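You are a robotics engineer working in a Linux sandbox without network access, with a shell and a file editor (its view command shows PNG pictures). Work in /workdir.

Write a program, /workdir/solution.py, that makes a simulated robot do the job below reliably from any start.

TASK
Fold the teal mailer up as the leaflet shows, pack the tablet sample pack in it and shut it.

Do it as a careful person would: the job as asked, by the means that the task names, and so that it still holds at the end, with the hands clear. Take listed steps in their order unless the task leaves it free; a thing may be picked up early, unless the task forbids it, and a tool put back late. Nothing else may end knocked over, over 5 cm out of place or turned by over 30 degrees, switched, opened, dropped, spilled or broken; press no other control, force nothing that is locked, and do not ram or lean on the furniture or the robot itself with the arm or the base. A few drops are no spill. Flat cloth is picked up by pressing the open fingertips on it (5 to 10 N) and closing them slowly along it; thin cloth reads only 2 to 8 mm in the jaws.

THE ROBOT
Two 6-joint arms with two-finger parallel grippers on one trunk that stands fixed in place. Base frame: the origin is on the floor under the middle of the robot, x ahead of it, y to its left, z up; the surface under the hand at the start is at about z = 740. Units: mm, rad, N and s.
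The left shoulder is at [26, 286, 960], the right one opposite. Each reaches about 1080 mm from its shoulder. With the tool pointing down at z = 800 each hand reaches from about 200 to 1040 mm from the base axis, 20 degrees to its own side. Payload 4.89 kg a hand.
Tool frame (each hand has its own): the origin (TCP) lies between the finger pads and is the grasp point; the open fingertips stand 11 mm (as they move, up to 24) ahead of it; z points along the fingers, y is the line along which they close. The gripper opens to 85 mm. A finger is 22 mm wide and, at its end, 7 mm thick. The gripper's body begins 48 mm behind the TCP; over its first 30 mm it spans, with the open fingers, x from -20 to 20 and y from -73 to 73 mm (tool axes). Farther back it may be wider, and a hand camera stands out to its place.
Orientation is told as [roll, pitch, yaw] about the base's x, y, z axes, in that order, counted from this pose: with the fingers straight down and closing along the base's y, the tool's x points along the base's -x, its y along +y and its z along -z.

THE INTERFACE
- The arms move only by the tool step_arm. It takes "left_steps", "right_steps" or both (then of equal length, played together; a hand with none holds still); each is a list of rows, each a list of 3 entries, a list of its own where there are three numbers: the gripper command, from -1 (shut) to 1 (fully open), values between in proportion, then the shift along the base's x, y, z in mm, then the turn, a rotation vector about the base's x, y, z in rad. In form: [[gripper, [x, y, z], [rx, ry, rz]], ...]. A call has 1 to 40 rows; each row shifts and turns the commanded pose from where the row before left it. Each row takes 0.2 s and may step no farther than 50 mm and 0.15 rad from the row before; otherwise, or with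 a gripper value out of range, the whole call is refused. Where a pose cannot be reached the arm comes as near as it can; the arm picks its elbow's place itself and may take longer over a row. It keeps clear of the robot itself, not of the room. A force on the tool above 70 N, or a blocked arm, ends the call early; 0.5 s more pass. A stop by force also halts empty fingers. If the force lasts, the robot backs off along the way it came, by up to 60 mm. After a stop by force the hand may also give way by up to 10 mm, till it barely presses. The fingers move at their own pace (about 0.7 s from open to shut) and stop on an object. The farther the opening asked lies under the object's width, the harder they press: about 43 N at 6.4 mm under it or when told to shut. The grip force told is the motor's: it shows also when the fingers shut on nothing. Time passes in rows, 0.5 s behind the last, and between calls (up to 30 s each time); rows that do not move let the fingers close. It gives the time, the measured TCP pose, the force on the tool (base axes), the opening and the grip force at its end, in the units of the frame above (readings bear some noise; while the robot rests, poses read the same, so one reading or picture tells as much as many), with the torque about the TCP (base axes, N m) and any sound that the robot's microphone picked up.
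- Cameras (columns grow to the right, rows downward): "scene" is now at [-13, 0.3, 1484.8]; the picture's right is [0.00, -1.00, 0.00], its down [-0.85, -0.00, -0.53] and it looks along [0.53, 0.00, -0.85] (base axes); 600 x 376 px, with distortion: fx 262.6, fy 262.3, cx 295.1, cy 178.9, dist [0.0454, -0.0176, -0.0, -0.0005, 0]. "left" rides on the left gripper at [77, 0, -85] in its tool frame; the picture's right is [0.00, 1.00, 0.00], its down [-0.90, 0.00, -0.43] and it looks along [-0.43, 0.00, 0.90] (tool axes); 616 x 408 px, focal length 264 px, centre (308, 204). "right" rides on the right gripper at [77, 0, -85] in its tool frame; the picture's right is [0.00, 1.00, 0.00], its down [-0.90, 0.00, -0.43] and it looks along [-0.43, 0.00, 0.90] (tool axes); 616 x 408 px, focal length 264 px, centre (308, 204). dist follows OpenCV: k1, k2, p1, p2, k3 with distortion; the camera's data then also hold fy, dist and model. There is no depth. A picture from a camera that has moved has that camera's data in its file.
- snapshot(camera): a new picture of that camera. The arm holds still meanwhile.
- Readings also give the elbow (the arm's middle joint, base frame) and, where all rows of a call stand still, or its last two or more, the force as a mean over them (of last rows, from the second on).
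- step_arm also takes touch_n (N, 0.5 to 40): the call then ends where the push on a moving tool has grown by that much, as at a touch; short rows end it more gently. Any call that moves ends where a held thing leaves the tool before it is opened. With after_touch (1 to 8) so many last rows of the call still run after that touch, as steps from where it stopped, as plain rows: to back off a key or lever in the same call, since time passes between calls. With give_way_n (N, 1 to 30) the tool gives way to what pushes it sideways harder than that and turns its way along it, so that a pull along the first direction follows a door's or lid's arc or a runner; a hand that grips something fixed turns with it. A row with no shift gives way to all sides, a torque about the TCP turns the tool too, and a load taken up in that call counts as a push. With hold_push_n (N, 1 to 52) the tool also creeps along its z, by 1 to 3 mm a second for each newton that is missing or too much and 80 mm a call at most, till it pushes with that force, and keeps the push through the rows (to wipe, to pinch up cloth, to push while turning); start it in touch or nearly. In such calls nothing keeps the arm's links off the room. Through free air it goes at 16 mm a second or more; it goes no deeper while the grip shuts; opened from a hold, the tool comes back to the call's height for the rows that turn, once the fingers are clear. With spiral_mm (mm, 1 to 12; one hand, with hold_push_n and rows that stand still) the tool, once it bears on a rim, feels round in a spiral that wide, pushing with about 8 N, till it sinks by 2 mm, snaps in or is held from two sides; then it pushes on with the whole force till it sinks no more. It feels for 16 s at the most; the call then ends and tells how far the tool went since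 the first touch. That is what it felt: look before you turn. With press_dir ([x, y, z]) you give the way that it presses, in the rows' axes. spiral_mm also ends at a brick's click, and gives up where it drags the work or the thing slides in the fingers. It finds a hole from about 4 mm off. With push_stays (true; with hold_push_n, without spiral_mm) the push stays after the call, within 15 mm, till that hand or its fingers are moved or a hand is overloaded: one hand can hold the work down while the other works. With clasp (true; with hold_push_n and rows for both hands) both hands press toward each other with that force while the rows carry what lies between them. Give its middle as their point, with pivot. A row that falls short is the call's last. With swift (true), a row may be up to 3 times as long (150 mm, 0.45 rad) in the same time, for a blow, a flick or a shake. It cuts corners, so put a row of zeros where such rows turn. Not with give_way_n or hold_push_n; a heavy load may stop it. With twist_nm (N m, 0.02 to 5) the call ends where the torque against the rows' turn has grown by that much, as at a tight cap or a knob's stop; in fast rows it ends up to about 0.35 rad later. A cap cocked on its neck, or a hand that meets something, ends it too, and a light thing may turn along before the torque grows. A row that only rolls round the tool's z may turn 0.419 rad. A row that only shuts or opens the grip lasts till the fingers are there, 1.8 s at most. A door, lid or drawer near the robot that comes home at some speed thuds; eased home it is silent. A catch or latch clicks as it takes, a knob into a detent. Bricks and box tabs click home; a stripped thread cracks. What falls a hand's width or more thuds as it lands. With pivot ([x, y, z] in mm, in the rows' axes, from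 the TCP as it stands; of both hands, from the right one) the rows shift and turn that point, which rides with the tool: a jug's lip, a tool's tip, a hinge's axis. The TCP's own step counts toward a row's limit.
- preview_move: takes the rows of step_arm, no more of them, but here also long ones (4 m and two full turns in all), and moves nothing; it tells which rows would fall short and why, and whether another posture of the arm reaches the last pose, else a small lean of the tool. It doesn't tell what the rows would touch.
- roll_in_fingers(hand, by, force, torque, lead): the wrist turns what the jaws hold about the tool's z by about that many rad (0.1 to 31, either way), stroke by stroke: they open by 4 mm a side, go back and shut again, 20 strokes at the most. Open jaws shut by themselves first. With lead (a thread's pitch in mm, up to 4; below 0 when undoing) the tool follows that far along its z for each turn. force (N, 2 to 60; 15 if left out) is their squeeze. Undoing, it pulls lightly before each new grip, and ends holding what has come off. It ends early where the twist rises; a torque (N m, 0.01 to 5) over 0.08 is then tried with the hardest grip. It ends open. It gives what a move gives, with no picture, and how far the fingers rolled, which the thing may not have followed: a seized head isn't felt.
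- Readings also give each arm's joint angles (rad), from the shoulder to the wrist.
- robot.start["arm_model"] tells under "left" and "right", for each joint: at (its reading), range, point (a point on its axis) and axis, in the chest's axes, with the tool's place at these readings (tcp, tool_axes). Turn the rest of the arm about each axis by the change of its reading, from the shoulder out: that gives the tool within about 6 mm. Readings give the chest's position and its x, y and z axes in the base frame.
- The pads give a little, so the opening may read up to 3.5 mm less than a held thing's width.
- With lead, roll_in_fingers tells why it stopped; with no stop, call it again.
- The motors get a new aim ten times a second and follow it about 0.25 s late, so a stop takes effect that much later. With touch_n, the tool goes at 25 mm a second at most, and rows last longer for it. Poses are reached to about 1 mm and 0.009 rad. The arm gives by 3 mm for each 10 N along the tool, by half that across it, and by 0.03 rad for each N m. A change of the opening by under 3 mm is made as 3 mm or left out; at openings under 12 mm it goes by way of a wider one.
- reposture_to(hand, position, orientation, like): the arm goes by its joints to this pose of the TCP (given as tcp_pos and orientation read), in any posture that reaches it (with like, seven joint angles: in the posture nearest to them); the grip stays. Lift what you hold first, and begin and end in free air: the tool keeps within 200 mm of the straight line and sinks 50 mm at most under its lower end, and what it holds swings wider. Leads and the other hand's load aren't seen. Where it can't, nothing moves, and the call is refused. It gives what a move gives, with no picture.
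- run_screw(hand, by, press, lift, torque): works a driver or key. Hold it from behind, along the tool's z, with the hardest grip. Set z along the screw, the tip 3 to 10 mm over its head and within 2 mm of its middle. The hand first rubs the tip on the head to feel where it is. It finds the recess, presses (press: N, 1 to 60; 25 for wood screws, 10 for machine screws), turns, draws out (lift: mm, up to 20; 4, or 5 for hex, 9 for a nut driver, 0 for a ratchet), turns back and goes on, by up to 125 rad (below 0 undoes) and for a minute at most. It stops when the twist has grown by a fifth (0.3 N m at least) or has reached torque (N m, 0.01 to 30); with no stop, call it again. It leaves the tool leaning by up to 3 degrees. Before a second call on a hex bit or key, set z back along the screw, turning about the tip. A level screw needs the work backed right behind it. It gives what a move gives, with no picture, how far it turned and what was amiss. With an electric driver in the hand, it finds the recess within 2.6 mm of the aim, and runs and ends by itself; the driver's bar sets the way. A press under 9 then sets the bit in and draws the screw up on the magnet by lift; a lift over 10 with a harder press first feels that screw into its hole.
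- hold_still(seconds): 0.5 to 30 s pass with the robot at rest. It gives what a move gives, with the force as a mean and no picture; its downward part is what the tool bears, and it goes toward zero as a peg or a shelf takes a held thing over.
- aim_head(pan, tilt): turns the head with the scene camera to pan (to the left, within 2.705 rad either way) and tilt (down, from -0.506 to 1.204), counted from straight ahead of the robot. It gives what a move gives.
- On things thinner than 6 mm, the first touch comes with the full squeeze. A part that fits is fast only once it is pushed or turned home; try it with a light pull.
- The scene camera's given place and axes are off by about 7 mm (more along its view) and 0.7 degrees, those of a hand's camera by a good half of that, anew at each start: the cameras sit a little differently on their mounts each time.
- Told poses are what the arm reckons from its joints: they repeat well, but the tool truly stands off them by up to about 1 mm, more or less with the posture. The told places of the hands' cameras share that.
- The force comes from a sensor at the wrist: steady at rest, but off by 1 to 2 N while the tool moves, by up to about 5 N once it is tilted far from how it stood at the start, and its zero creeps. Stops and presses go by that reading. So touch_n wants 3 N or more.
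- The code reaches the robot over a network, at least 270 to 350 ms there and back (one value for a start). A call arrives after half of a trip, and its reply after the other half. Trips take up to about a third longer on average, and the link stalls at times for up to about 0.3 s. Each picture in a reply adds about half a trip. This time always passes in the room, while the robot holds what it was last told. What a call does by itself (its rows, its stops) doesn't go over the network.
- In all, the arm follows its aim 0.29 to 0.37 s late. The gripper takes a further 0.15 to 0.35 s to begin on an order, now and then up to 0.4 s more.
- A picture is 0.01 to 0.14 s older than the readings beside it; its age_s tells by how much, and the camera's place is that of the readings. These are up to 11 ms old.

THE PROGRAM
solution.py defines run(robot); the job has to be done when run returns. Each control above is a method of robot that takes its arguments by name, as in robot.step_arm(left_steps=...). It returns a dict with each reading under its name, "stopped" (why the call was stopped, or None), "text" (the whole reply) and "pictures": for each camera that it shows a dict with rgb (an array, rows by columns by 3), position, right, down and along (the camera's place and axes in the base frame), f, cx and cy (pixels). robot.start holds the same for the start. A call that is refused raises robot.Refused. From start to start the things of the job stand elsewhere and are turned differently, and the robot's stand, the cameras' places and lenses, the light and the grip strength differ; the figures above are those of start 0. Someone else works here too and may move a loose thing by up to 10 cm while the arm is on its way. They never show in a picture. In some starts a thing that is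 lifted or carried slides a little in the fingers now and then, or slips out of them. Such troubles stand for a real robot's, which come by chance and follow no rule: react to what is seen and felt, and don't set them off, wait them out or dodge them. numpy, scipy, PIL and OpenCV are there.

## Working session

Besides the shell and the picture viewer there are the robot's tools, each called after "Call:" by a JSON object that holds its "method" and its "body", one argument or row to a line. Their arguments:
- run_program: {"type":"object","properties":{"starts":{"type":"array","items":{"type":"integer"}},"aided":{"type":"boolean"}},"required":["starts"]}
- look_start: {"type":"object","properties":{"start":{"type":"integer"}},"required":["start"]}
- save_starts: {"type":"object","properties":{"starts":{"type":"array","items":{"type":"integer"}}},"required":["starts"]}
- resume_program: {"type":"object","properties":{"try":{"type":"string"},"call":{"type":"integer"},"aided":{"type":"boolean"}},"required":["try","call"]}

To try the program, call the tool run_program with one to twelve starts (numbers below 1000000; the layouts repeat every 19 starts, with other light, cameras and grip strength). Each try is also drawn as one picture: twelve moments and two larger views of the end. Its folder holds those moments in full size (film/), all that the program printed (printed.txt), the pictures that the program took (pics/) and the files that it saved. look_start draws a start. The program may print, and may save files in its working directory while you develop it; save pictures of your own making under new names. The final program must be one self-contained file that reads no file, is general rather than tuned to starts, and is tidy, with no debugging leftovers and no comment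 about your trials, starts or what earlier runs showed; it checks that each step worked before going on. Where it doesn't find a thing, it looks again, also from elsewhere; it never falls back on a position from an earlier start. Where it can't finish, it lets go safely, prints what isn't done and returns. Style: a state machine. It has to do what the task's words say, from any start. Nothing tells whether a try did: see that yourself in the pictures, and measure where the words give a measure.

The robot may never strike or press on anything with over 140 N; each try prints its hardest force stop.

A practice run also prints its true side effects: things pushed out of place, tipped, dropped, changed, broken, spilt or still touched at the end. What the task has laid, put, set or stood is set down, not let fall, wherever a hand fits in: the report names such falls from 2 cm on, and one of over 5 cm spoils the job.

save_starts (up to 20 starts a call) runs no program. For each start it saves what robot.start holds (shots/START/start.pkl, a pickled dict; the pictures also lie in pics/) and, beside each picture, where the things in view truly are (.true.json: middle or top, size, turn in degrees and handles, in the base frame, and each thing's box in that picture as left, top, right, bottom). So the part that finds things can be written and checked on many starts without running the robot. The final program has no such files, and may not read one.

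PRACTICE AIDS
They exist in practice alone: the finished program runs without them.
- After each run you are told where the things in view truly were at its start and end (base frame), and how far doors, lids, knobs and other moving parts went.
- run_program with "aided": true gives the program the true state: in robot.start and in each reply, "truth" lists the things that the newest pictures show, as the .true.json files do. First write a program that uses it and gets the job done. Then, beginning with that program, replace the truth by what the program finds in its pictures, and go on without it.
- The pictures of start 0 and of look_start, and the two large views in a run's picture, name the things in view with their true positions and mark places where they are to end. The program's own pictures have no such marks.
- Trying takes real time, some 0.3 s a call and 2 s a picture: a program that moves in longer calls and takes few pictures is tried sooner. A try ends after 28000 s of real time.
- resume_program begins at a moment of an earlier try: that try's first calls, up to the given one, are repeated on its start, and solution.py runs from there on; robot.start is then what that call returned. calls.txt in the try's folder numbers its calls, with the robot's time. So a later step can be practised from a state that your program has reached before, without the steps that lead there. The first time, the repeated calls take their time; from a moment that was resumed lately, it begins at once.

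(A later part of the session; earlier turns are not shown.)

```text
truly, parts that move: teal mailer tuck flap turns from 90 (shut) to 0 (open) degrees: -0 at the start, -0 to 117.1 on the way, 88.4 at the end; teal mailer left lid wing turns from 90 (shut) to 0 (open) degrees: 0 at the start, 0 to 169.2 on the way, 97.7 at the end; teal mailer left front ear turns from 90 (shut) to 0 (open) degrees: -0 at the start, -19.9 to 149.4 on the way, 89.5 at the end; teal mailer lid turns from 90 (shut) to 0 (open) degrees: -0 at the start, -17.2 to 91.2 on the way, 91.1 at the end; teal mailer left inner wall turns from 90 (shut) to 0 (open) degrees: 0 at the start, 0 to 109.3 on the way, 86.8 at the end; teal mailer left back ear turns from 90 (shut) to 0 (open) degrees: 0 at the start, -66.6 to 152.7 on the way, 89.5 at the end; teal mailer left wall top turns from 90 (shut) to 0 (open) degrees: 0 at the start, -0.6 to 98.2 on the way, 92.4 at the end; teal mailer left outer wall turns from 90 (shut) to 0 (open) degrees: -0 at the start, -0 to 90.5 on the way, 89.5 at the end
The mailer is folded, packed and shut.

start 3006: the program ran to its end; ended at 553 s after 239 calls; force stops 0; side effects: none; picture: runs/040_start3006/film.png
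truly, at the start (base frame, mm): teal mailer middle [410.0, -225.0, 741.0], turned 20.0 degrees; tablet sample pack middle [315.0, 179.0, 754.0], turned -128.0 degrees; teal mailer inside top [409.0, -221.0, 743.0], turned 20.0 degrees; teal mailer front wall middle [439.0, -304.0, 741.0], turned to 0.0 degrees (shut 90.0, open 0.0); teal mailer right front ear middle [547.0, -264.0, 741.0], turned to -0.0 degrees (shut 90.0, open 0.0); yellow plug middle [370.0, -494.0, 747.0], turned 0.0 degrees; teal mailer left front ear middle [331.0, -342.0, 741.0], turned to -0.0 degrees (shut 90.0, open 0.0); mailer leaflet middle [759.0, -104.0, 873.0], turned -84.0 degrees; teal mailer right lid wing middle [449.0, -33.0, 741.0], turned to 0.0 degrees (shut 90.0, open 0.0); teal mailer right outer wall middle [524.0, -184.0, 741.0], turned to -0.0 degrees (shut 90.0, open 0.0); teal mailer right wall top middle [553.0, -173.0, 741.0], turned to 0.0 degrees (shut 90.0, open 0.0); teal mailer right back ear middle [490.0, -108.0, 741.0], turned to 0.0 degrees (shut 90.0, open 0.0); red plug middle [330.0, -538.0, 747.0], turned 0.0 degrees; green plug middle [290.0, -494.0, 747.0], turned 0.0 degrees; teal mailer right inner wall middle [582.0, -163.0, 741.0], turned to 0.0 degrees (shut 90.0, open 0.0); teal mailer left outer wall middle [297.0, -267.0, 741.0], turned to -0.0 degrees (shut 90.0, open 0.0)
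truly, at the end (base frame, mm): teal mailer right wall top middle [466.0, -88.0, 796.0], turned to 92.8 degrees (shut 90.0, open 0.0); teal mailer left wall top middle [468.0, 92.0, 796.0], turned to 92.5 degrees (shut 90.0, open 0.0); teal mailer right outer wall middle [466.0, -91.0, 769.0], turned to 89.5 degrees (shut 90.0, open 0.0); teal mailer left outer wall middle [468.0, 96.0, 769.0], turned to 89.5 degrees (shut 90.0, open 0.0); teal mailer right inner wall middle [466.0, -84.0, 769.0], turned to 86.4 degrees (shut 90.0, open 0.0); teal mailer right lid wing middle [466.0, -77.0, 774.0], turned to 96.8 degrees (shut 90.0, open 0.0); teal mailer left inner wall middle [468.0, 89.0, 769.0], turned to 86.7 degrees (shut 90.0, open 0.0); teal mailer left lid wing middle [468.0, 82.0, 774.0], turned to 96.5 degrees (shut 90.0, open 0.0); teal mailer lid middle [467.0, 2.0, 794.0], turned to 91.2 degrees (shut 90.0, open 0.0); teal mailer front wall middle [410.0, 3.0, 769.0], turned to 89.2 degrees (shut 90.0, open 0.0); teal mailer tuck flap middle [413.0, 3.0, 768.0], turned to 88.3 degrees (shut 90.0, open 0.0); teal mailer back wall middle [523.0, 1.0, 769.0], turned to 91.2 degrees (shut 90.0, open 0.0); mailer leaflet middle [759.0, -104.0, 873.0], turned -84.0 degrees; yellow plug middle [370.0, -494.0, 747.0], turned 0.0 degrees; green plug middle [290.0, -494.0, 747.0], turned 0.0 degrees; red plug middle [330.0, -538.0, 747.0], turned 0.0 degrees
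truly, parts that move: teal mailer front wall turns from 90 (shut) to 0 (open) degrees: 0 at the start, 0 to 144.8 on the way, 89.2 at the end; teal mailer right front ear turns from 90 (shut) to 0 (open) degrees: -0 at the start, -23.5 to 154.4 on the way, 89.5 at the end; teal mailer left front ear turns from 90 (shut) to 0 (open) degrees: -0 at the start, -23.5 to 153.8 on the way, 89.5 at the end; teal mailer right lid wing turns from 90 (shut) to 0 (open) degrees: 0 at the start, 0 to 167.5 on the way, 96.8 at the end; teal mailer right outer wall turns from 90 (shut) to 0 (open) degrees: -0 at the start, -0 to 90.5 on the way, 89.5 at the end; teal mailer right wall top turns from 90 (shut) to 0 (open) degrees: 0 at the start, 0 to 99.3 on the way, 92.8 at the end; teal mailer right back ear turns from 90 (shut) to 0 (open) degrees: 0 at the start, -61.1 to 151 on the way, 89.5 at the end; teal mailer right inner wall turns from 90 (shut) to 0 (open) degrees: 0 at the start, 0 to 101.9 on the way, 86.4 at the end
The mailer is folded, packed and shut.

start 3007: the program ran to its end; ended at 553 s after 246 calls; force stops 0; side effects: none; picture: runs/040_start3007/film.png
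truly, at the start (base frame, mm): teal mailer middle [475.0, -153.0, 741.0], turned 128.0 degrees; tablet sample pack middle [423.0, 146.0, 754.0], turned -2.0 degrees; teal mailer inside top [471.0, -156.0, 743.0], turned 128.0 degrees; teal mailer left inner wall middle [587.0, -296.0, 741.0], turned to 0.0 degrees (shut 90.0, open 0.0); teal mailer left wall top middle [568.0, -273.0, 741.0], turned to 0.0 degrees (shut 90.0, open 0.0); teal mailer left outer wall middle [549.0, -248.0, 741.0], turned to -0.0 degrees (shut 90.0, open 0.0); teal mailer right front ear middle [469.0, -12.0, 741.0], turned to -0.0 degrees (shut 90.0, open 0.0); teal mailer left front ear middle [610.0, -192.0, 741.0], turned to -0.0 degrees (shut 90.0, open 0.0); teal mailer left back ear middle [480.0, -294.0, 741.0], turned to 0.0 degrees (shut 90.0, open 0.0); mailer leaflet middle [843.0, -154.0, 873.0], turned -83.0 degrees; teal mailer front wall middle [540.0, -101.0, 741.0], turned to 0.0 degrees (shut 90.0, open 0.0); yellow plug middle [470.0, -544.0, 747.0], turned 0.0 degrees; teal mailer left lid wing middle [405.0, -337.0, 741.0], turned to 0.0 degrees (shut 90.0, open 0.0); teal mailer right outer wall middle [400.0, -58.0, 741.0], turned to -0.0 degrees (shut 90.0, open 0.0); teal mailer right wall top middle [381.0, -34.0, 741.0], turned to 0.0 degrees (shut 90.0, open 0.0); teal mailer right inner wall middle [362.0, -10.0, 741.0], turned to 0.0 degrees (shut 90.0, open 0.0)
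truly, at the end (base frame, mm): teal mailer left wall top middle [461.0, 6.0, 796.0], turned to 92.6 degrees (shut 90.0, open 0.0); teal mailer right wall top middle [476.0, -174.0, 796.0], turned to 92.9 degrees (shut 90.0, open 0.0); teal mailer left outer wall middle [461.0, 10.0, 769.0], turned to 89.5 degrees (shut 90.0, open 0.0); teal mailer right outer wall middle [476.0, -177.0, 769.0], turned to 89.5 degrees (shut 90.0, open 0.0); teal mailer left inner wall middle [461.0, 2.0, 769.0], turned to 86.7 degrees (shut 90.0, open 0.0); teal mailer left lid wing middle [462.0, -4.0, 774.0], turned to 95.3 degrees (shut 90.0, open 0.0); teal mailer right inner wall middle [476.0, -170.0, 769.0], turned to 86.3 degrees (shut 90.0, open 0.0); teal mailer right lid wing middle [475.0, -164.0, 774.0], turned to 95.0 degrees (shut 90.0, open 0.0); teal mailer lid middle [469.0, -84.0, 794.0], turned to 91.0 degrees (shut 90.0, open 0.0); teal mailer front wall middle [412.0, -88.0, 769.0], turned to 89.1 degrees (shut 90.0, open 0.0); teal mailer tuck flap middle [415.0, -88.0, 768.0], turned to 88.5 degrees (shut 90.0, open 0.0); teal mailer back wall middle [524.0, -79.0, 769.0], turned to 91.3 degrees (shut 90.0, open 0.0); yellow plug middle [470.0, -544.0, 747.0], turned 0.0 degrees; green plug middle [390.0, -544.0, 747.0], turned 0.0 degrees; red plug middle [430.0, -588.0, 747.0], turned 0.0 degrees; blue plug middle [350.0, -588.0, 747.0], turned 0.0 degrees
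truly, parts that move: teal mailer left inner wall turns from 90 (shut) to 0 (open) degrees: 0 at the start, 0 to 106.6 on the way, 86.7 at the end; teal mailer left wall top turns from 90 (shut) to 0 (open) degrees: 0 at the start, -0.5 to 99.3 on the way, 92.6 at the end; teal mailer left outer wall turns from 90 (shut) to 0 (open) degrees: -0 at the start, -0 to 90.5 on the way, 89.5 at the end; teal mailer right front ear turns from 90 (shut) to 0 (open) degrees: -0 at the start, -18.6 to 151.9 on the way, 89.5 at the end; teal mailer left front ear turns from 90 (shut) to 0 (open) degrees: -0 at the start, -18.6 to 154.1 on the way, 89.5 at the end; teal mailer left back ear turns from 90 (shut) to 0 (open) degrees: 0 at the start, -60.9 to 149.5 on the way, 89.5 at the end; teal mailer front wall turns from 90 (shut) to 0 (open) degrees: 0 at the start, 0 to 143 on the way, 89.1 at the end; teal mailer left lid wing turns from 90 (shut) to 0 (open) degrees: 0 at the start, 0 to 165.2 on the way, 95.3 at the end
The mailer is folded, packed and shut.

start 3008: the program ran to its end; ended at 641 s after 283 calls; force stops 2, the hardest at 70 N; side effects: none; picture: runs/040_start3008/film.png
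truly, at the start (base frame, mm): teal mailer middle [515.0, -219.0, 741.0], turned -126.0 degrees; tablet sample pack middle [580.0, 125.0, 754.0], turned -137.0 degrees; teal mailer inside top [518.0, -221.0, 743.0], turned -126.0 degrees; teal mailer right lid wing middle [591.0, -400.0, 741.0], turned to 0.0 degrees (shut 90.0, open 0.0); teal mailer right back ear middle [514.0, -360.0, 741.0], turned to 0.0 degrees (shut 90.0, open 0.0); teal mailer left inner wall middle [621.0, -71.0, 741.0], turned to 0.0 degrees (shut 90.0, open 0.0); teal mailer lid middle [649.0, -316.0, 741.0], turned to -0.0 degrees (shut 90.0, open 0.0); teal mailer back wall middle [583.0, -268.0, 741.0], turned to -0.0 degrees (shut 90.0, open 0.0); teal mailer right outer wall middle [444.0, -317.0, 741.0], turned to -0.0 degrees (shut 90.0, open 0.0); teal mailer right wall top middle [426.0, -342.0, 741.0], turned to 0.0 degrees (shut 90.0, open 0.0); teal mailer right inner wall middle [408.0, -367.0, 741.0], turned to 0.0 degrees (shut 90.0, open 0.0); teal mailer tuck flap middle [713.0, -363.0, 741.0], turned to -0.0 degrees (shut 90.0, open 0.0); teal mailer left wall top middle [604.0, -96.0, 741.0], turned to 0.0 degrees (shut 90.0, open 0.0); yellow plug middle [470.0, -544.0, 747.0], turned 0.0 degrees; teal mailer left front ear middle [515.0, -78.0, 741.0], turned to -0.0 degrees (shut 90.0, open 0.0); mailer leaflet middle [830.0, -128.0, 873.0], turned -76.0 degrees
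truly, at the end (base frame, mm): teal mailer left wall top middle [475.0, -2.0, 796.0], turned to 92.4 degrees (shut 90.0, open 0.0); teal mailer right wall top middle [464.0, -182.0, 796.0], turned to 93.0 degrees (shut 90.0, open 0.0); teal mailer right outer wall middle [464.0, -186.0, 769.0], turned to 89.5 degrees (shut 90.0, open 0.0); teal mailer left outer wall middle [475.0, 1.0, 769.0], turned to 89.5 degrees (shut 90.0, open 0.0); teal mailer left inner wall middle [475.0, -6.0, 769.0], turned to 86.8 degrees (shut 90.0, open 0.0); teal mailer right inner wall middle [465.0, -179.0, 769.0], turned to 86.2 degrees (shut 90.0, open 0.0); teal mailer right lid wing middle [465.0, -172.0, 774.0], turned to 95.1 degrees (shut 90.0, open 0.0); teal mailer left lid wing middle [474.0, -13.0, 774.0], turned to 96.1 degrees (shut 90.0, open 0.0); teal mailer lid middle [470.0, -92.0, 794.0], turned to 91.1 degrees (shut 90.0, open 0.0); teal mailer front wall middle [413.0, -89.0, 769.0], turned to 89.2 degrees (shut 90.0, open 0.0); teal mailer tuck flap middle [416.0, -89.0, 768.0], turned to 88.5 degrees (shut 90.0, open 0.0); teal mailer back wall middle [525.0, -96.0, 769.0], turned to 91.3 degrees (shut 90.0, open 0.0); yellow plug middle [470.0, -544.0, 747.0], turned 0.0 degrees; green plug middle [390.0, -544.0, 747.0], turned 0.0 degrees; red plug middle [430.0, -588.0, 747.0], turned 0.0 degrees; blue plug middle [350.0, -588.0, 747.0], turned 0.0 degrees
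truly, parts that move: teal mailer right lid wing turns from 90 (shut) to 0 (open) degrees: 0 at the start, 0 to 164.5 on the way, 95.1 at the end; teal mailer right back ear turns from 90 (shut) to 0 (open) degrees: 0 at the start, -69.3 to 150 on the way, 89.5 at the end; teal mailer left inner wall turns from 90 (shut) to 0 (open) degrees: 0 at the start, 0 to 108.4 on the way, 86.8 at the end; teal mailer lid turns from 90 (shut) to 0 (open) degrees: -0 at the start, -20.8 to 91.1 on the way, 91.1 at the end; teal mailer back wall turns from 90 (shut) to 0 (open) degrees: -0 at the start, -0.1 to 159.6 on the way, 91.3 at the end; teal mailer right outer wall turns from 90 (shut) to 0 (open) degrees: -0 at the start, -0 to 90.5 on the way, 89.5 at the end; teal mailer right wall top turns from 90 (shut) to 0 (open) degrees: 0 at the start, 0 to 99.3 on the way, 93 at the end; teal mailer right inner wall turns from 90 (shut) to 0 (open) degrees: 0 at the start, 0 to 110.5 on the way, 86.2 at the end
Step 'park_pack': stopped in row 6 (left hand): the held thing left the tool; the commanded pose is now the measured one.
Step 'front_wall': stopped in row 6 (right hand): the force on the tool passed its limit at 70 N (the readings are from after the stop); the commanded pose is now the measured one.
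Step 'front_wall': stopped in row 5 (right hand): the force on the tool passed its limit at 70 N (the readings are from after the stop); the commanded pose is now the measured one.
The mailer is folded, packed and shut.

start 3010: the program ran to its end; ended at 583 s after 246 calls; force stops 0; side effects: none; picture: runs/040_start3010/film.png
truly, at the start (base frame, mm): teal mailer middle [422.0, -116.0, 741.0], turned 151.0 degrees; tablet sample pack middle [385.0, 111.0, 754.0], turned 145.0 degrees; teal mailer inside top [420.0, -119.0, 743.0], turned 151.0 degrees; mailer leaflet middle [824.0, -147.0, 873.0], turned -91.0 degrees; teal mailer left inner wall middle [582.0, -204.0, 741.0], turned to 0.0 degrees (shut 90.0, open 0.0); teal mailer front wall middle [463.0, -42.0, 741.0], turned to 0.0 degrees (shut 90.0, open 0.0); yellow plug middle [420.0, -544.0, 747.0], turned 0.0 degrees; teal mailer left lid wing middle [430.0, -312.0, 741.0], turned to 0.0 degrees (shut 90.0, open 0.0); teal mailer left back ear middle [482.0, -244.0, 741.0], turned to 0.0 degrees (shut 90.0, open 0.0); teal mailer left front ear middle [563.0, -99.0, 741.0], turned to -0.0 degrees (shut 90.0, open 0.0); teal mailer left wall top middle [555.0, -189.0, 741.0], turned to 0.0 degrees (shut 90.0, open 0.0); wiring chart middle [767.0, -786.0, 873.0], turned -90.0 degrees; teal mailer right front ear middle [362.0, 12.0, 741.0], turned to -0.0 degrees (shut 90.0, open 0.0)
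truly, at the end (base frame, mm): teal mailer left wall top middle [474.0, 38.0, 796.0], turned to 92.4 degrees (shut 90.0, open 0.0); teal mailer right wall top middle [464.0, -142.0, 796.0], turned to 93.8 degrees (shut 90.0, open 0.0); teal mailer left outer wall middle [474.0, 42.0, 769.0], turned to 89.5 degrees (shut 90.0, open 0.0); teal mailer right outer wall middle [464.0, -145.0, 769.0], turned to 89.5 degrees (shut 90.0, open 0.0); teal mailer left inner wall middle [474.0, 34.0, 769.0], turned to 86.8 degrees (shut 90.0, open 0.0); teal mailer right lid wing middle [464.0, -133.0, 774.0], turned to 92.4 degrees (shut 90.0, open 0.0); teal mailer left lid wing middle [473.0, 28.0, 774.0], turned to 96.1 degrees (shut 90.0, open 0.0); teal mailer right inner wall middle [464.0, -138.0, 769.0], turned to 85.5 degrees (shut 90.0, open 0.0); teal mailer lid middle [469.0, -52.0, 794.0], turned to 91.0 degrees (shut 90.0, open 0.0); teal mailer front wall middle [412.0, -49.0, 769.0], turned to 89.1 degrees (shut 90.0, open 0.0); teal mailer tuck flap middle [415.0, -49.0, 768.0], turned to 88.5 degrees (shut 90.0, open 0.0); teal mailer back wall middle [525.0, -55.0, 769.0], turned to 91.3 degrees (shut 90.0, open 0.0); yellow plug middle [420.0, -544.0, 747.0], turned 0.0 degrees; green plug middle [340.0, -544.0, 747.0], turned 0.0 degrees; red plug middle [380.0, -588.0, 747.0], turned 0.0 degrees; blue plug middle [300.0, -588.0, 747.0], turned 0.0 degrees
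truly, parts that move: teal mailer left inner wall turns from 90 (shut) to 0 (open) degrees: 0 at the start, 0 to 108.5 on the way, 86.8 at the end; teal mailer front wall turns from 90 (shut) to 0 (open) degrees: 0 at the start, 0 to 143.8 on the way, 89.1 at the end; teal mailer left lid wing turns from 90 (shut) to 0 (open) degrees: 0 at the start, 0 to 166.2 on the way, 96.1 at the end; teal mailer left back ear turns from 90 (shut) to 0 (open) degrees: 0 at the start, -57.4 to 150 on the way, 89.5 at the end; teal mailer left front ear turns from 90 (shut) to 0 (open) degrees: -0 at the start, -20.8 to 151.7 on the way, 89.5 at the end; teal mailer left wall top turns from 90 (shut) to 0 (open) degrees: 0 at the start, -0.5 to 98.6 on the way, 92.4 at the end; teal mailer right front ear turns from 90 (shut) to 0 (open) degrees: -0 at the start, -20.8 to 154.4 on the way, 89.5 at the end; teal mailer tuck flap turns from 90 (shut) to 0 (open) degrees: -0 at the start, -0 to 115.6 on the way, 88.5 at the end
The mailer is folded, packed and shut.

start 3014: the program ran to its end; ended at 689 s after 290 calls; force stops 0; side effects: none; picture: runs/040_start3014/film.png
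truly, at the start (base frame, mm): teal mailer middle [592.0, -79.0, 741.0], turned -7.0 degrees; tablet sample pack middle [735.0, 254.0, 754.0], turned 100.0 degrees; teal mailer inside top [593.0, -75.0, 743.0], turned -7.0 degrees; teal mailer left lid wing middle [511.0, 100.0, 741.0], turned to 0.0 degrees (shut 90.0, open 0.0); yellow plug middle [520.0, -394.0, 747.0], turned 0.0 degrees; teal mailer tuck flap middle [622.0, 164.0, 741.0], turned to -0.0 degrees (shut 90.0, open 0.0); teal mailer front wall middle [582.0, -162.0, 741.0], turned to 0.0 degrees (shut 90.0, open 0.0); teal mailer lid middle [612.0, 86.0, 741.0], turned to -0.0 degrees (shut 90.0, open 0.0); green plug middle [440.0, -394.0, 747.0], turned 0.0 degrees; red plug middle [480.0, -438.0, 747.0], turned 0.0 degrees; teal mailer left front ear middle [469.0, -147.0, 741.0], turned to -0.0 degrees (shut 90.0, open 0.0); teal mailer left back ear middle [488.0, 17.0, 741.0], turned to 0.0 degrees (shut 90.0, open 0.0); teal mailer right front ear middle [696.0, -175.0, 741.0], turned to -0.0 degrees (shut 90.0, open 0.0); blue plug middle [400.0, -438.0, 747.0], turned 0.0 degrees; teal mailer back wall middle [602.0, 5.0, 741.0], turned to -0.0 degrees (shut 90.0, open 0.0); teal mailer right lid wing middle [714.0, 75.0, 741.0], turned to 0.0 degrees (shut 90.0, open 0.0)
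truly, at the end (base frame, mm): teal mailer left wall top middle [492.0, 137.0, 796.0], turned to 92.4 degrees (shut 90.0, open 0.0); teal mailer right wall top middle [503.0, -43.0, 796.0], turned to 92.6 degrees (shut 90.0, open 0.0); teal mailer left outer wall middle [492.0, 140.0, 769.0], turned to 89.5 degrees (shut 90.0, open 0.0); teal mailer right outer wall middle [504.0, -46.0, 769.0], turned to 89.5 degrees (shut 90.0, open 0.0); teal mailer left inner wall middle [492.0, 133.0, 769.0], turned to 86.9 degrees (shut 90.0, open 0.0); teal mailer left lid wing middle [493.0, 128.0, 774.0], turned to 93.6 degrees (shut 90.0, open 0.0); teal mailer right inner wall middle [503.0, -39.0, 769.0], turned to 86.7 degrees (shut 90.0, open 0.0); teal mailer right lid wing middle [503.0, -33.0, 774.0], turned to 96.3 degrees (shut 90.0, open 0.0); teal mailer lid middle [498.0, 47.0, 794.0], turned to 91.0 degrees (shut 90.0, open 0.0); teal mailer tuck flap middle [444.0, 44.0, 768.0], turned to 88.5 degrees (shut 90.0, open 0.0); teal mailer front wall middle [441.0, 44.0, 769.0], turned to 89.1 degrees (shut 90.0, open 0.0); teal mailer back wall middle [554.0, 51.0, 769.0], turned to 91.3 degrees (shut 90.0, open 0.0); yellow plug middle [520.0, -394.0, 747.0], turned 0.0 degrees; green plug middle [440.0, -394.0, 747.0], turned 0.0 degrees; red plug middle [480.0, -438.0, 747.0], turned 0.0 degrees; blue plug middle [400.0, -438.0, 747.0], turned 0.0 degrees
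truly, parts that move: teal mailer left lid wing turns from 90 (shut) to 0 (open) degrees: 0 at the start, 0 to 162.1 on the way, 93.6 at the end; teal mailer tuck flap turns from 90 (shut) to 0 (open) degrees: -0 at the start, -0 to 117 on the way, 88.5 at the end; teal mailer front wall turns from 90 (shut) to 0 (open) degrees: 0 at the start, 0 to 143.1 on the way, 89.1 at the end; teal mailer lid turns from 90 (shut) to 0 (open) degrees: -0 at the start, -16.3 to 91.1 on the way, 91 at the end; teal mailer left front ear turns from 90 (shut) to 0 (open) degrees: -0 at the start, -18.8 to 153.3 on the way, 89.5 at the end; teal mailer left back ear turns from 90 (shut) to 0 (open) degrees: 0 at the start, -59.9 to 150 on the way, 89.5 at the end; teal mailer right front ear turns from 90 (shut) to 0 (open) degrees: -0 at the start, -18.8 to 153.1 on the way, 89.5 at the end; teal mailer back wall turns from 90 (shut) to 0 (open) degrees: -0 at the start, -0.1 to 156.7 on the way, 91.3 at the end
The mailer is folded, packed and shut.

start 3016: the program ran to its end; ended at 579 s after 249 calls; force stops 0; side effects: none; picture: runs/040_start3016/film.png
truly, at the start (base frame, mm): teal mailer middle [411.0, -198.0, 741.0], turned -10.0 degrees; tablet sample pack middle [400.0, 134.0, 754.0], turned 39.0 degrees; teal mailer inside top [412.0, -194.0, 743.0], turned -10.0 degrees; teal mailer tuck flap middle [454.0, 43.0, 741.0], turned to -0.0 degrees (shut 90.0, open 0.0); teal mailer right lid wing middle [541.0, -51.0, 741.0], turned to 0.0 degrees (shut 90.0, open 0.0); teal mailer right front ear middle [510.0, -300.0, 741.0], turned to -0.0 degrees (shut 90.0, open 0.0); teal mailer lid middle [440.0, -34.0, 741.0], turned to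 -0.0 degrees (shut 90.0, open 0.0); teal mailer right inner wall middle [591.0, -230.0, 741.0], turned to 0.0 degrees (shut 90.0, open 0.0); teal mailer right wall top middle [561.0, -225.0, 741.0], turned to 0.0 degrees (shut 90.0, open 0.0); teal mailer right outer wall middle [530.0, -219.0, 741.0], turned to -0.0 degrees (shut 90.0, open 0.0); mailer leaflet middle [777.0, -154.0, 873.0], turned -90.0 degrees; teal mailer right back ear middle [539.0, -137.0, 741.0], turned to 0.0 degrees (shut 90.0, open 0.0); teal mailer back wall middle [426.0, -115.0, 741.0], turned to -0.0 degrees (shut 90.0, open 0.0); teal mailer front wall middle [396.0, -280.0, 741.0], turned to 0.0 degrees (shut 90.0, open 0.0); teal mailer left lid wing middle [340.0, -15.0, 741.0], turned to 0.0 degrees (shut 90.0, open 0.0); yellow plug middle [370.0, -494.0, 747.0], turned 0.0 degrees
truly, at the end (base frame, mm): teal mailer right wall top middle [460.0, -87.0, 796.0], turned to 93.4 degrees (shut 90.0, open 0.0); teal mailer left wall top middle [451.0, 93.0, 796.0], turned to 92.5 degrees (shut 90.0, open 0.0); teal mailer right outer wall middle [460.0, -90.0, 769.0], turned to 89.5 degrees (shut 90.0, open 0.0); teal mailer left outer wall middle [451.0, 96.0, 769.0], turned to 89.5 degrees (shut 90.0, open 0.0); teal mailer right inner wall middle [460.0, -83.0, 769.0], turned to 85.9 degrees (shut 90.0, open 0.0); teal mailer left inner wall middle [452.0, 89.0, 769.0], turned to 86.7 degrees (shut 90.0, open 0.0); teal mailer right lid wing middle [460.0, -77.0, 774.0], turned to 95.5 degrees (shut 90.0, open 0.0); teal mailer left lid wing middle [452.0, 83.0, 774.0], turned to 95.4 degrees (shut 90.0, open 0.0); teal mailer lid middle [456.0, 3.0, 794.0], turned to 91.2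 degrees (shut 90.0, open 0.0); teal mailer front wall middle [399.0, 0.0, 769.0], turned to 89.2 degrees (shut 90.0, open 0.0); teal mailer tuck flap middle [402.0, 0.0, 768.0], turned to 88.3 degrees (shut 90.0, open 0.0); teal mailer back wall middle [512.0, 6.0, 769.0], turned to 91.2 degrees (shut 90.0, open 0.0); yellow plug middle [370.0, -494.0, 747.0], turned 0.0 degrees; mailer leaflet middle [777.0, -154.0, 873.0], turned -90.0 degrees; green plug middle [290.0, -494.0, 747.0], turned 0.0 degrees; red plug middle [330.0, -538.0, 747.0], turned 0.0 degrees
truly, parts that move: teal mailer tuck flap turns from 90 (shut) to 0 (open) degrees: -0 at the start, -0 to 116.9 on the way, 88.3 at the end; teal mailer right lid wing turns from 90 (shut) to 0 (open) degrees: 0 at the start, 0 to 165.4 on the way, 95.5 at the end; teal mailer right front ear turns from 90 (shut) to 0 (open) degrees: -0 at the start, -23.8 to 153.8 on the way, 89.5 at the end; teal mailer lid turns from 90 (shut) to 0 (open) degrees: -0 at the start, -15.4 to 91.2 on the way, 91.2 at the end; teal mailer right inner wall turns from 90 (shut) to 0 (open) degrees: 0 at the start, 0 to 106.5 on the way, 85.9 at the end; teal mailer right wall top turns from 90 (shut) to 0 (open) degrees: 0 at the start, 0 to 99.4 on the way, 93.4 at the end; teal mailer right outer wall turns from 90 (shut) to 0 (open) degrees: -0 at the start, -0 to 90.5 on the way, 89.5 at the end; teal mailer right back ear turns from 90 (shut) to 0 (open) degrees: 0 at the start, -52.5 to 151.6 on the way, 89.5 at the end
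The mailer is folded, packed and shut.

start 3017: the program ran to its end; ended at 555 s after 246 calls; force stops 0; side effects: none; picture: runs/040_start3017/film.png
truly, at the start (base frame, mm): teal mailer middle [455.0, -92.0, 741.0], turned 156.0 degrees; tablet sample pack middle [522.0, 81.0, 754.0], turned -174.0 degrees; teal mailer inside top [454.0, -95.0, 743.0], turned 156.0 degrees; mailer leaflet middle [850.0, -294.0, 873.0], turned -94.0 degrees; teal mailer left inner wall middle [621.0, -166.0, 741.0], turned to 0.0 degrees (shut 90.0, open 0.0); teal mailer left back ear middle [526.0, -214.0, 741.0], turned to 0.0 degrees (shut 90.0, open 0.0); teal mailer left wall top middle [594.0, -154.0, 741.0], turned to 0.0 degrees (shut 90.0, open 0.0); teal mailer left lid wing middle [479.0, -286.0, 741.0], turned to 0.0 degrees (shut 90.0, open 0.0); teal mailer left outer wall middle [565.0, -141.0, 741.0], turned to -0.0 degrees (shut 90.0, open 0.0); teal mailer right front ear middle [385.0, 31.0, 741.0], turned to -0.0 degrees (shut 90.0, open 0.0); teal mailer front wall middle [490.0, -15.0, 741.0], turned to 0.0 degrees (shut 90.0, open 0.0); teal mailer left front ear middle [594.0, -63.0, 741.0], turned to -0.0 degrees (shut 90.0, open 0.0); teal mailer back wall middle [421.0, -168.0, 741.0], turned to -0.0 degrees (shut 90.0, open 0.0); teal mailer lid middle [387.0, -243.0, 741.0], turned to -0.0 degrees (shut 90.0, open 0.0); teal mailer tuck flap middle [354.0, -315.0, 741.0], turned to -0.0 degrees (shut 90.0, open 0.0); yellow plug middle [470.0, -544.0, 747.0], turned 0.0 degrees
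truly, at the end (base frame, mm): teal mailer left wall top middle [471.0, 11.0, 796.0], turned to 92.4 degrees (shut 90.0, open 0.0); teal mailer right wall top middle [481.0, -169.0, 796.0], turned to 92.9 degrees (shut 90.0, open 0.0); teal mailer left outer wall middle [471.0, 15.0, 769.0], turned to 89.5 degrees (shut 90.0, open 0.0); teal mailer right outer wall middle [481.0, -172.0, 769.0], turned to 89.5 degrees (shut 90.0, open 0.0); teal mailer left inner wall middle [472.0, 7.0, 769.0], turned to 86.9 degrees (shut 90.0, open 0.0); teal mailer left lid wing middle [472.0, 1.0, 774.0], turned to 96.1 degrees (shut 90.0, open 0.0); teal mailer right inner wall middle [481.0, -165.0, 769.0], turned to 86.4 degrees (shut 90.0, open 0.0); teal mailer right lid wing middle [480.0, -158.0, 774.0], turned to 96.8 degrees (shut 90.0, open 0.0); teal mailer lid middle [477.0, -79.0, 794.0], turned to 91.0 degrees (shut 90.0, open 0.0); teal mailer front wall middle [419.0, -82.0, 769.0], turned to 89.1 degrees (shut 90.0, open 0.0); teal mailer tuck flap middle [422.0, -82.0, 768.0], turned to 88.5 degrees (shut 90.0, open 0.0); teal mailer back wall middle [532.0, -76.0, 769.0], turned to 91.3 degrees (shut 90.0, open 0.0); yellow plug middle [470.0, -544.0, 747.0], turned 0.0 degrees; green plug middle [390.0, -544.0, 747.0], turned 0.0 degrees; red plug middle [430.0, -588.0, 747.0], turned 0.0 degrees; blue plug middle [350.0, -588.0, 747.0], turned 0.0 degrees
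truly, parts that move: teal mailer left inner wall turns from 90 (shut) to 0 (open) degrees: 0 at the start, 0 to 108.3 on the way, 86.9 at the end; teal mailer left back ear turns from 90 (shut) to 0 (open) degrees: 0 at the start, -56.1 to 148.5 on the way, 89.5 at the end; teal mailer left wall top turns from 90 (shut) to 0 (open) degrees: 0 at the start, -0.7 to 99.2 on the way, 92.4 at the end; teal mailer left lid wing turns from 90 (shut) to 0 (open) degrees: 0 at the start, 0 to 167.1 on the way, 96.1 at the end; teal mailer left outer wall turns from 90 (shut) to 0 (open) degrees: -0 at the start, -0 to 90.5 on the way, 89.5 at the end; teal mailer right front ear turns from 90 (shut) to 0 (open) degrees: -0 at the start, -23.9 to 152.8 on the way, 89.5 at the end; teal mailer front wall turns from 90 (shut) to 0 (open) degrees: 0 at the start, 0 to 144.9 on the way, 89.1 at the end; teal mailer left front ear turns from 90 (shut) to 0 (open) degrees: -0 at the start, -23.9 to 155 on the way, 89.5 at the end
The mailer is folded, packed and shut.

start 3019: the program ran to its end; ended at 548 s after 249 calls; force stops 0; side effects: none; picture: runs/040_start3019/film.png
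truly, at the start (base frame, mm): teal mailer middle [377.0, -1.0, 741.0], turned 165.0 degrees; tablet sample pack middle [447.0, 173.0, 754.0], turned 9.0 degrees; teal mailer inside top [376.0, -5.0, 743.0], turned 165.0 degrees; mailer leaflet middle [773.0, -140.0, 873.0], turned -87.0 degrees; teal mailer left lid wing middle [433.0, -189.0, 741.0], turned to 0.0 degrees (shut 90.0, open 0.0); teal mailer left back ear middle [467.0, -110.0, 741.0], turned to 0.0 degrees (shut 90.0, open 0.0); teal mailer left inner wall middle [553.0, -47.0, 741.0], turned to 0.0 degrees (shut 90.0, open 0.0); teal mailer left wall top middle [524.0, -40.0, 741.0], turned to 0.0 degrees (shut 90.0, open 0.0); teal mailer left outer wall middle [494.0, -32.0, 741.0], turned to -0.0 degrees (shut 90.0, open 0.0); teal mailer lid middle [334.0, -162.0, 741.0], turned to -0.0 degrees (shut 90.0, open 0.0); teal mailer tuck flap middle [315.0, -238.0, 741.0], turned to -0.0 degrees (shut 90.0, open 0.0); yellow plug middle [370.0, -494.0, 747.0], turned 0.0 degrees; teal mailer back wall middle [355.0, -82.0, 741.0], turned to -0.0 degrees (shut 90.0, open 0.0); teal mailer left front ear middle [509.0, 50.0, 741.0], turned to -0.0 degrees (shut 90.0, open 0.0)
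truly, at the end (base frame, mm): teal mailer left wall top middle [482.0, 92.0, 796.0], turned to 93.1 degrees (shut 90.0, open 0.0); teal mailer right wall top middle [499.0, -88.0, 796.0], turned to 92.8 degrees (shut 90.0, open 0.0); teal mailer left outer wall middle [482.0, 95.0, 769.0], turned to 89.5 degrees (shut 90.0, open 0.0); teal mailer right outer wall middle [500.0, -91.0, 769.0], turned to 89.5 degrees (shut 90.0, open 0.0); teal mailer left inner wall middle [482.0, 88.0, 769.0], turned to 86.1 degrees (shut 90.0, open 0.0); teal mailer left lid wing middle [483.0, 82.0, 774.0], turned to 94.8 degrees (shut 90.0, open 0.0); teal mailer right lid wing middle [498.0, -78.0, 774.0], turned to 92.8 degrees (shut 90.0, open 0.0); teal mailer right inner wall middle [499.0, -84.0, 769.0], turned to 86.4 degrees (shut 90.0, open 0.0); teal mailer lid middle [491.0, 2.0, 794.0], turned to 91.0 degrees (shut 90.0, open 0.0); teal mailer front wall middle [434.0, -3.0, 769.0], turned to 89.1 degrees (shut 90.0, open 0.0); teal mailer tuck flap middle [437.0, -3.0, 768.0], turned to 88.5 degrees (shut 90.0, open 0.0); teal mailer back wall middle [546.0, 8.0, 769.0], turned to 91.3 degrees (shut 90.0, open 0.0); mailer leaflet middle [773.0, -140.0, 873.0], turned -87.0 degrees; yellow plug middle [370.0, -494.0, 747.0], turned 0.0 degrees; green plug middle [290.0, -494.0, 747.0], turned 0.0 degrees; red plug middle [330.0, -538.0, 747.0], turned 0.0 degrees
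truly, parts that move: teal mailer left lid wing turns from 90 (shut) to 0 (open) degrees: 0 at the start, 0 to 164.5 on the way, 94.8 at the end; teal mailer left back ear turns from 90 (shut) to 0 (open) degrees: 0 at the start, -59.8 to 150.4 on the way, 89.5 at the end; teal mailer left inner wall turns from 90 (shut) to 0 (open) degrees: 0 at the start, 0 to 101.8 on the way, 86.1 at the end; teal mailer left wall top turns from 90 (shut) to 0 (open) degrees: 0 at the start, -0.6 to 99.3 on the way, 93.1 at the end; teal mailer left outer wall turns from 90 (shut) to 0 (open) degrees: -0 at the start, -0 to 90.5 on the way, 89.5 at the end; teal mailer lid turns from 90 (shut) to 0 (open) degrees: -0 at the start, -15.5 to 91 on the way, 91 at the end; teal mailer tuck flap turns from 90 (shut) to 0 (open) degrees: -0 at the start, -0 to 115.6 on the way, 88.5 at the end; teal mailer back wall turns from 90 (shut) to 0 (open) degrees: -0 at the start, -0 to 156.7 on the way, 91.3 at the end
The mailer is folded, packed and shut.

start 3020: the program ran to its end; ended at 580 s after 249 calls; force stops 0; side effects: none; picture: runs/040_start3020/film.png
truly, at the start (base frame, mm): teal mailer middle [420.0, -143.0, 741.0], turned -125.0 degrees; tablet sample pack middle [575.0, 95.0, 754.0], turned -133.0 degrees; teal mailer inside top [423.0, -146.0, 743.0], turned -125.0 degrees; teal mailer tuck flap middle [621.0, -284.0, 741.0], turned to -0.0 degrees (shut 90.0, open 0.0); teal mailer right lid wing middle [499.0, -323.0, 741.0], turned to 0.0 degrees (shut 90.0, open 0.0); teal mailer lid middle [556.0, -239.0, 741.0], turned to -0.0 degrees (shut 90.0, open 0.0); teal mailer back wall middle [489.0, -192.0, 741.0], turned to -0.0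 degrees (shut 90.0, open 0.0); teal mailer right back ear middle [422.0, -285.0, 741.0], turned to 0.0 degrees (shut 90.0, open 0.0); teal mailer left lid wing middle [616.0, -155.0, 741.0], turned to 0.0 degrees (shut 90.0, open 0.0); teal mailer left inner wall middle [524.0, 6.0, 741.0], turned to 0.0 degrees (shut 90.0, open 0.0); teal mailer left back ear middle [553.0, -97.0, 741.0], turned to 0.0 degrees (shut 90.0, open 0.0); teal mailer right outer wall middle [351.0, -243.0, 741.0], turned to -0.0 degrees (shut 90.0, open 0.0); mailer leaflet middle [859.0, -273.0, 873.0], turned -91.0 degrees; teal mailer right wall top middle [333.0, -268.0, 741.0], turned to 0.0 degrees (shut 90.0, open 0.0); teal mailer left wall top middle [507.0, -19.0, 741.0], turned to 0.0 degrees (shut 90.0, open 0.0); teal mailer right inner wall middle [316.0, -293.0, 741.0], turned to 0.0 degrees (shut 90.0, open 0.0)
truly, at the end (base frame, mm): teal mailer right wall top middle [484.0, -176.0, 796.0], turned to 93.4 degrees (shut 90.0, open 0.0); teal mailer left wall top middle [471.0, 4.0, 796.0], turned to 92.4 degrees (shut 90.0, open 0.0); teal mailer right outer wall middle [484.0, -179.0, 769.0], turned to 89.5 degrees (shut 90.0, open 0.0); teal mailer left outer wall middle [471.0, 8.0, 769.0], turned to 89.5 degrees (shut 90.0, open 0.0); teal mailer right inner wall middle [484.0, -172.0, 769.0], turned to 85.8 degrees (shut 90.0, open 0.0); teal mailer right lid wing middle [483.0, -165.0, 774.0], turned to 95.3 degrees (shut 90.0, open 0.0); teal mailer left inner wall middle [472.0, 1.0, 769.0], turned to 86.9 degrees (shut 90.0, open 0.0); teal mailer left lid wing middle [472.0, -5.0, 774.0], turned to 94.0 degrees (shut 90.0, open 0.0); teal mailer lid middle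 [478.0, -86.0, 794.0], turned to 91.1 degrees (shut 90.0, open 0.0); teal mailer front wall middle [421.0, -90.0, 769.0], turned to 89.2 degrees (shut 90.0, open 0.0); teal mailer tuck flap middle [424.0, -89.0, 768.0], turned to 88.4 degrees (shut 90.0, open 0.0); teal mailer back wall middle [533.0, -82.0, 769.0], turned to 91.2 degrees (shut 90.0, open 0.0); yellow plug middle [470.0, -544.0, 747.0], turned 0.0 degrees; green plug middle [390.0, -544.0, 747.0], turned 0.0 degrees; red plug middle [430.0, -588.0, 747.0], turned 0.0 degrees; blue plug middle [350.0, -588.0, 747.0], turned 0.0 degrees
truly, parts that move: teal mailer tuck flap turns from 90 (shut) to 0 (open) degrees: -0 at the start, -0 to 115.8 on the way, 88.4 at the end; teal mailer right lid wing turns from 90 (shut) to 0 (open) degrees: 0 at the start, 0 to 165.2 on the way, 95.3 at the end; teal mailer lid turns from 90 (shut) to 0 (open) degrees: -0 at the start, -17.1 to 91.1 on the way, 91.1 at the end; teal mailer back wall turns from 90 (shut) to 0 (open) degrees: -0 at the start, -0.1 to 158.2 on the way, 91.2 at the end; teal mailer right back ear turns from 90 (shut) to 0 (open) degrees: 0 at the start, -64.8 to 152.9 on the way, 89.5 at the end; teal mailer left lid wing turns from 90 (shut) to 0 (open) degrees: 0 at the start, 0 to 162.9 on the way, 94 at the end; teal mailer left inner wall turns from 90 (shut) to 0 (open) degrees: 0 at the start, 0 to 108.5 on the way, 86.9 at the end; teal mailer left back ear turns from 90 (shut) to 0 (open) degrees: 0 at the start, -64.8 to 145.6 on the way, 89.5 at the end
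The mailer is folded, packed and shut.
```

View /workdir/runs/040_start3008/film.png

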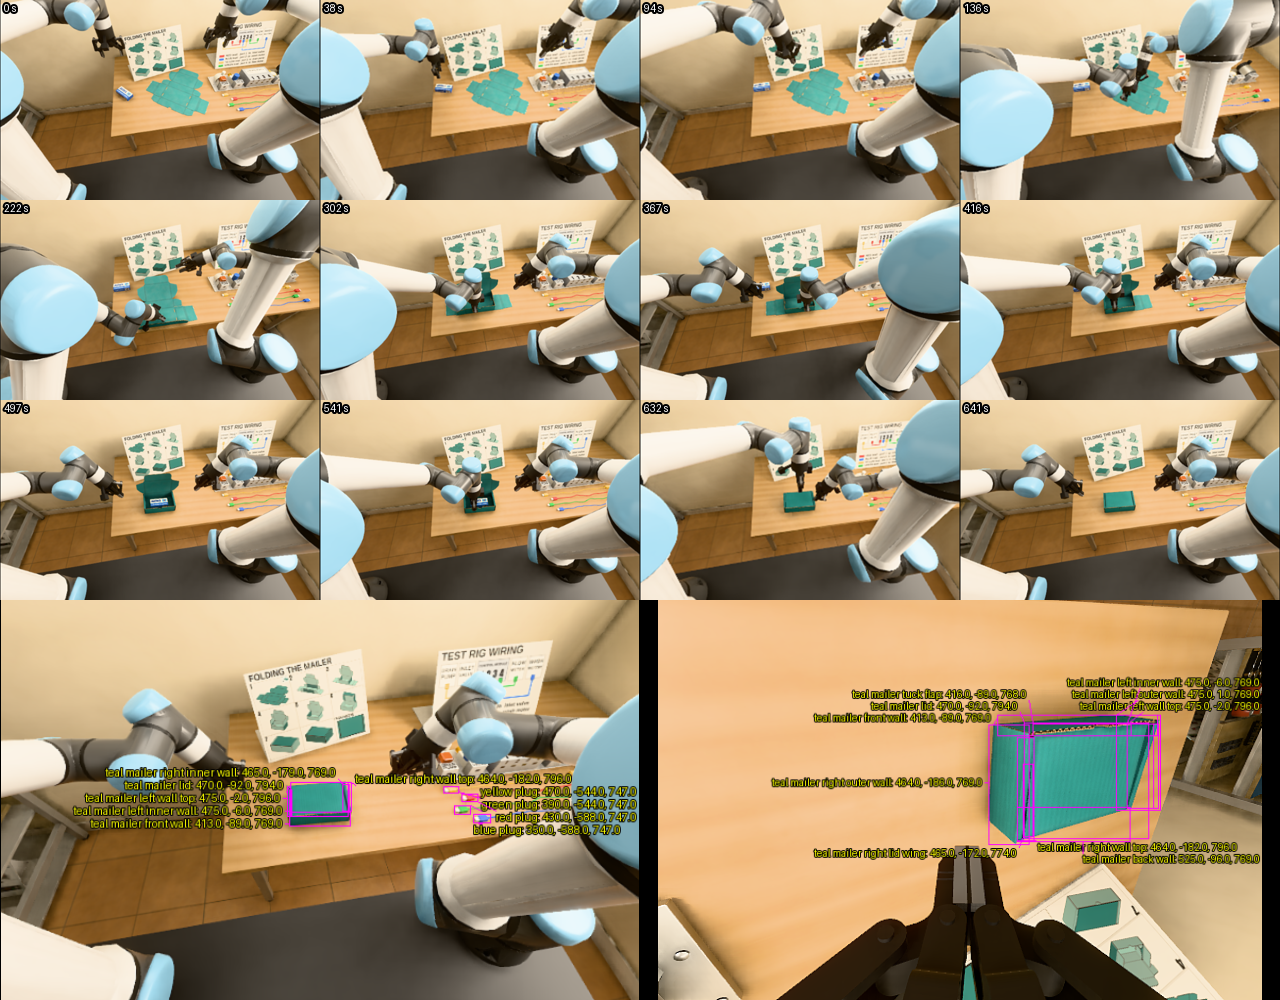

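```bash
cd /workdir; ls runs/040_start3008 runs/040_start3008/pics | head -80; head -90 runs/040_start3008/calls.txt | cut -c1-200
```

```text
runs/040_start3008:
calls.txt
film
film.png
pics
printed.txt
solution.py

runs/040_start3008/pics:
000_left.json
000_left.png
000_right.json
000_right.png
000_scene.json
000_scene.png
002_scene.json
002_scene.png
005_scene.json
005_scene.png
006_left.json
006_left.png
007_right.json
007_right.png
009_scene.json
009_scene.png
010_left.json
010_left.png
011_right.json
011_right.png
014_scene.json
014_scene.png
015_left.json
015_left.png
024_scene.json
024_scene.png
025_left.json
025_left.png
026_right.json
026_right.png
029_scene.json
029_scene.png
030_left.json
030_left.png
037_scene.json
037_scene.png
038_left.json
038_left.png
039_right.json
039_right.png
042_scene.json
042_scene.png
043_left.json
043_left.png
044_right.json
044_right.png
058_scene.json
058_scene.png
059_left.json
059_left.png
060_right.json
060_right.png
063_scene.json
063_scene.png
064_left.json
064_left.png
065_right.json
065_right.png
078_scene.json
078_scene.png
079_left.json
079_left.png
080_right.json
080_right.png
083_scene.json
083_scene.png
084_left.json
084_left.png
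085_right.json
085_right.png
100_scene.json
1 1.7 s step_arm
2 2.0 s snapshot
3 7.6 s step_arm
4 8.0 s snapshot
5 8.4 s snapshot
6 8.9 s snapshot
7 12.2 s step_arm
8 12.6 s snapshot
9 13.1 s snapshot
10 13.6 s snapshot
11 24.9 s step_arm
12 25.2 s snapshot
13 25.7 s snapshot
14 29.5 s step_arm
15 31.9 s step_arm
16 33.9 s step_arm
17 35.4 s step_arm
18 38.0 s step_arm
19 41.7 s step_arm
20 42.0 s snapshot
21 42.5 s snapshot
22 43.0 s snapshot
23 48.4 s step_arm
24 48.7 s snapshot
25 49.2 s snapshot
26 53.0 s step_arm
27 55.1 s step_arm
28 57.5 s step_arm
29 61.3 s step_arm
30 61.6 s snapshot
31 62.1 s snapshot
32 62.5 s snapshot
33 69.0 s step_arm
34 69.3 s snapshot
35 69.9 s snapshot
36 70.3 s snapshot
37 75.3 s step_arm
38 76.8 s step_arm
39 79.0 s step_arm
40 81.3 s step_arm
41 83.2 s step_arm
42 85.1 s step_arm
43 86.7 s step_arm
44 89.2 s step_arm
45 94.3 s step_arm
46 94.7 s snapshot
47 95.2 s snapshot
48 95.6 s snapshot
49 102.2 s step_arm
50 102.5 s snapshot
51 103.0 s snapshot
52 103.5 s snapshot
53 107.3 s step_arm
54 109.7 s step_arm
55 111.8 s step_arm
56 114.2 s step_arm
57 115.9 s step_arm
58 118.8 s step_arm
59 120.4 s step_arm
60 122.9 s step_arm
61 128.1 s step_arm
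62 128.4 s snapshot
63 128.8 s snapshot
64 129.3 s snapshot
65 135.8 s step_arm
66 136.1 s snapshot
67 136.6 s snapshot
68 137.1 s snapshot
69 140.8 s step_arm
70 143.2 s step_arm
71 145.3 s step_arm
72 147.7 s step_arm
73 150.8 s step_arm
74 152.8 s step_arm
75 158.4 s step_arm
76 164.2 s hold_still
77 166.5 s step_arm
78 168.1 s step_arm
79 174.5 s step_arm
80 174.8 s snapshot
81 175.3 s snapshot
82 175.8 s snapshot
83 179.8 s step_arm
84 184.2 s step_arm
85 184.5 s snapshot
86 185.0 s snapshot
87 185.5 s snapshot
88 189.0 s step_arm
89 193.6 s step_arm
90 196.3 s step_arm
```

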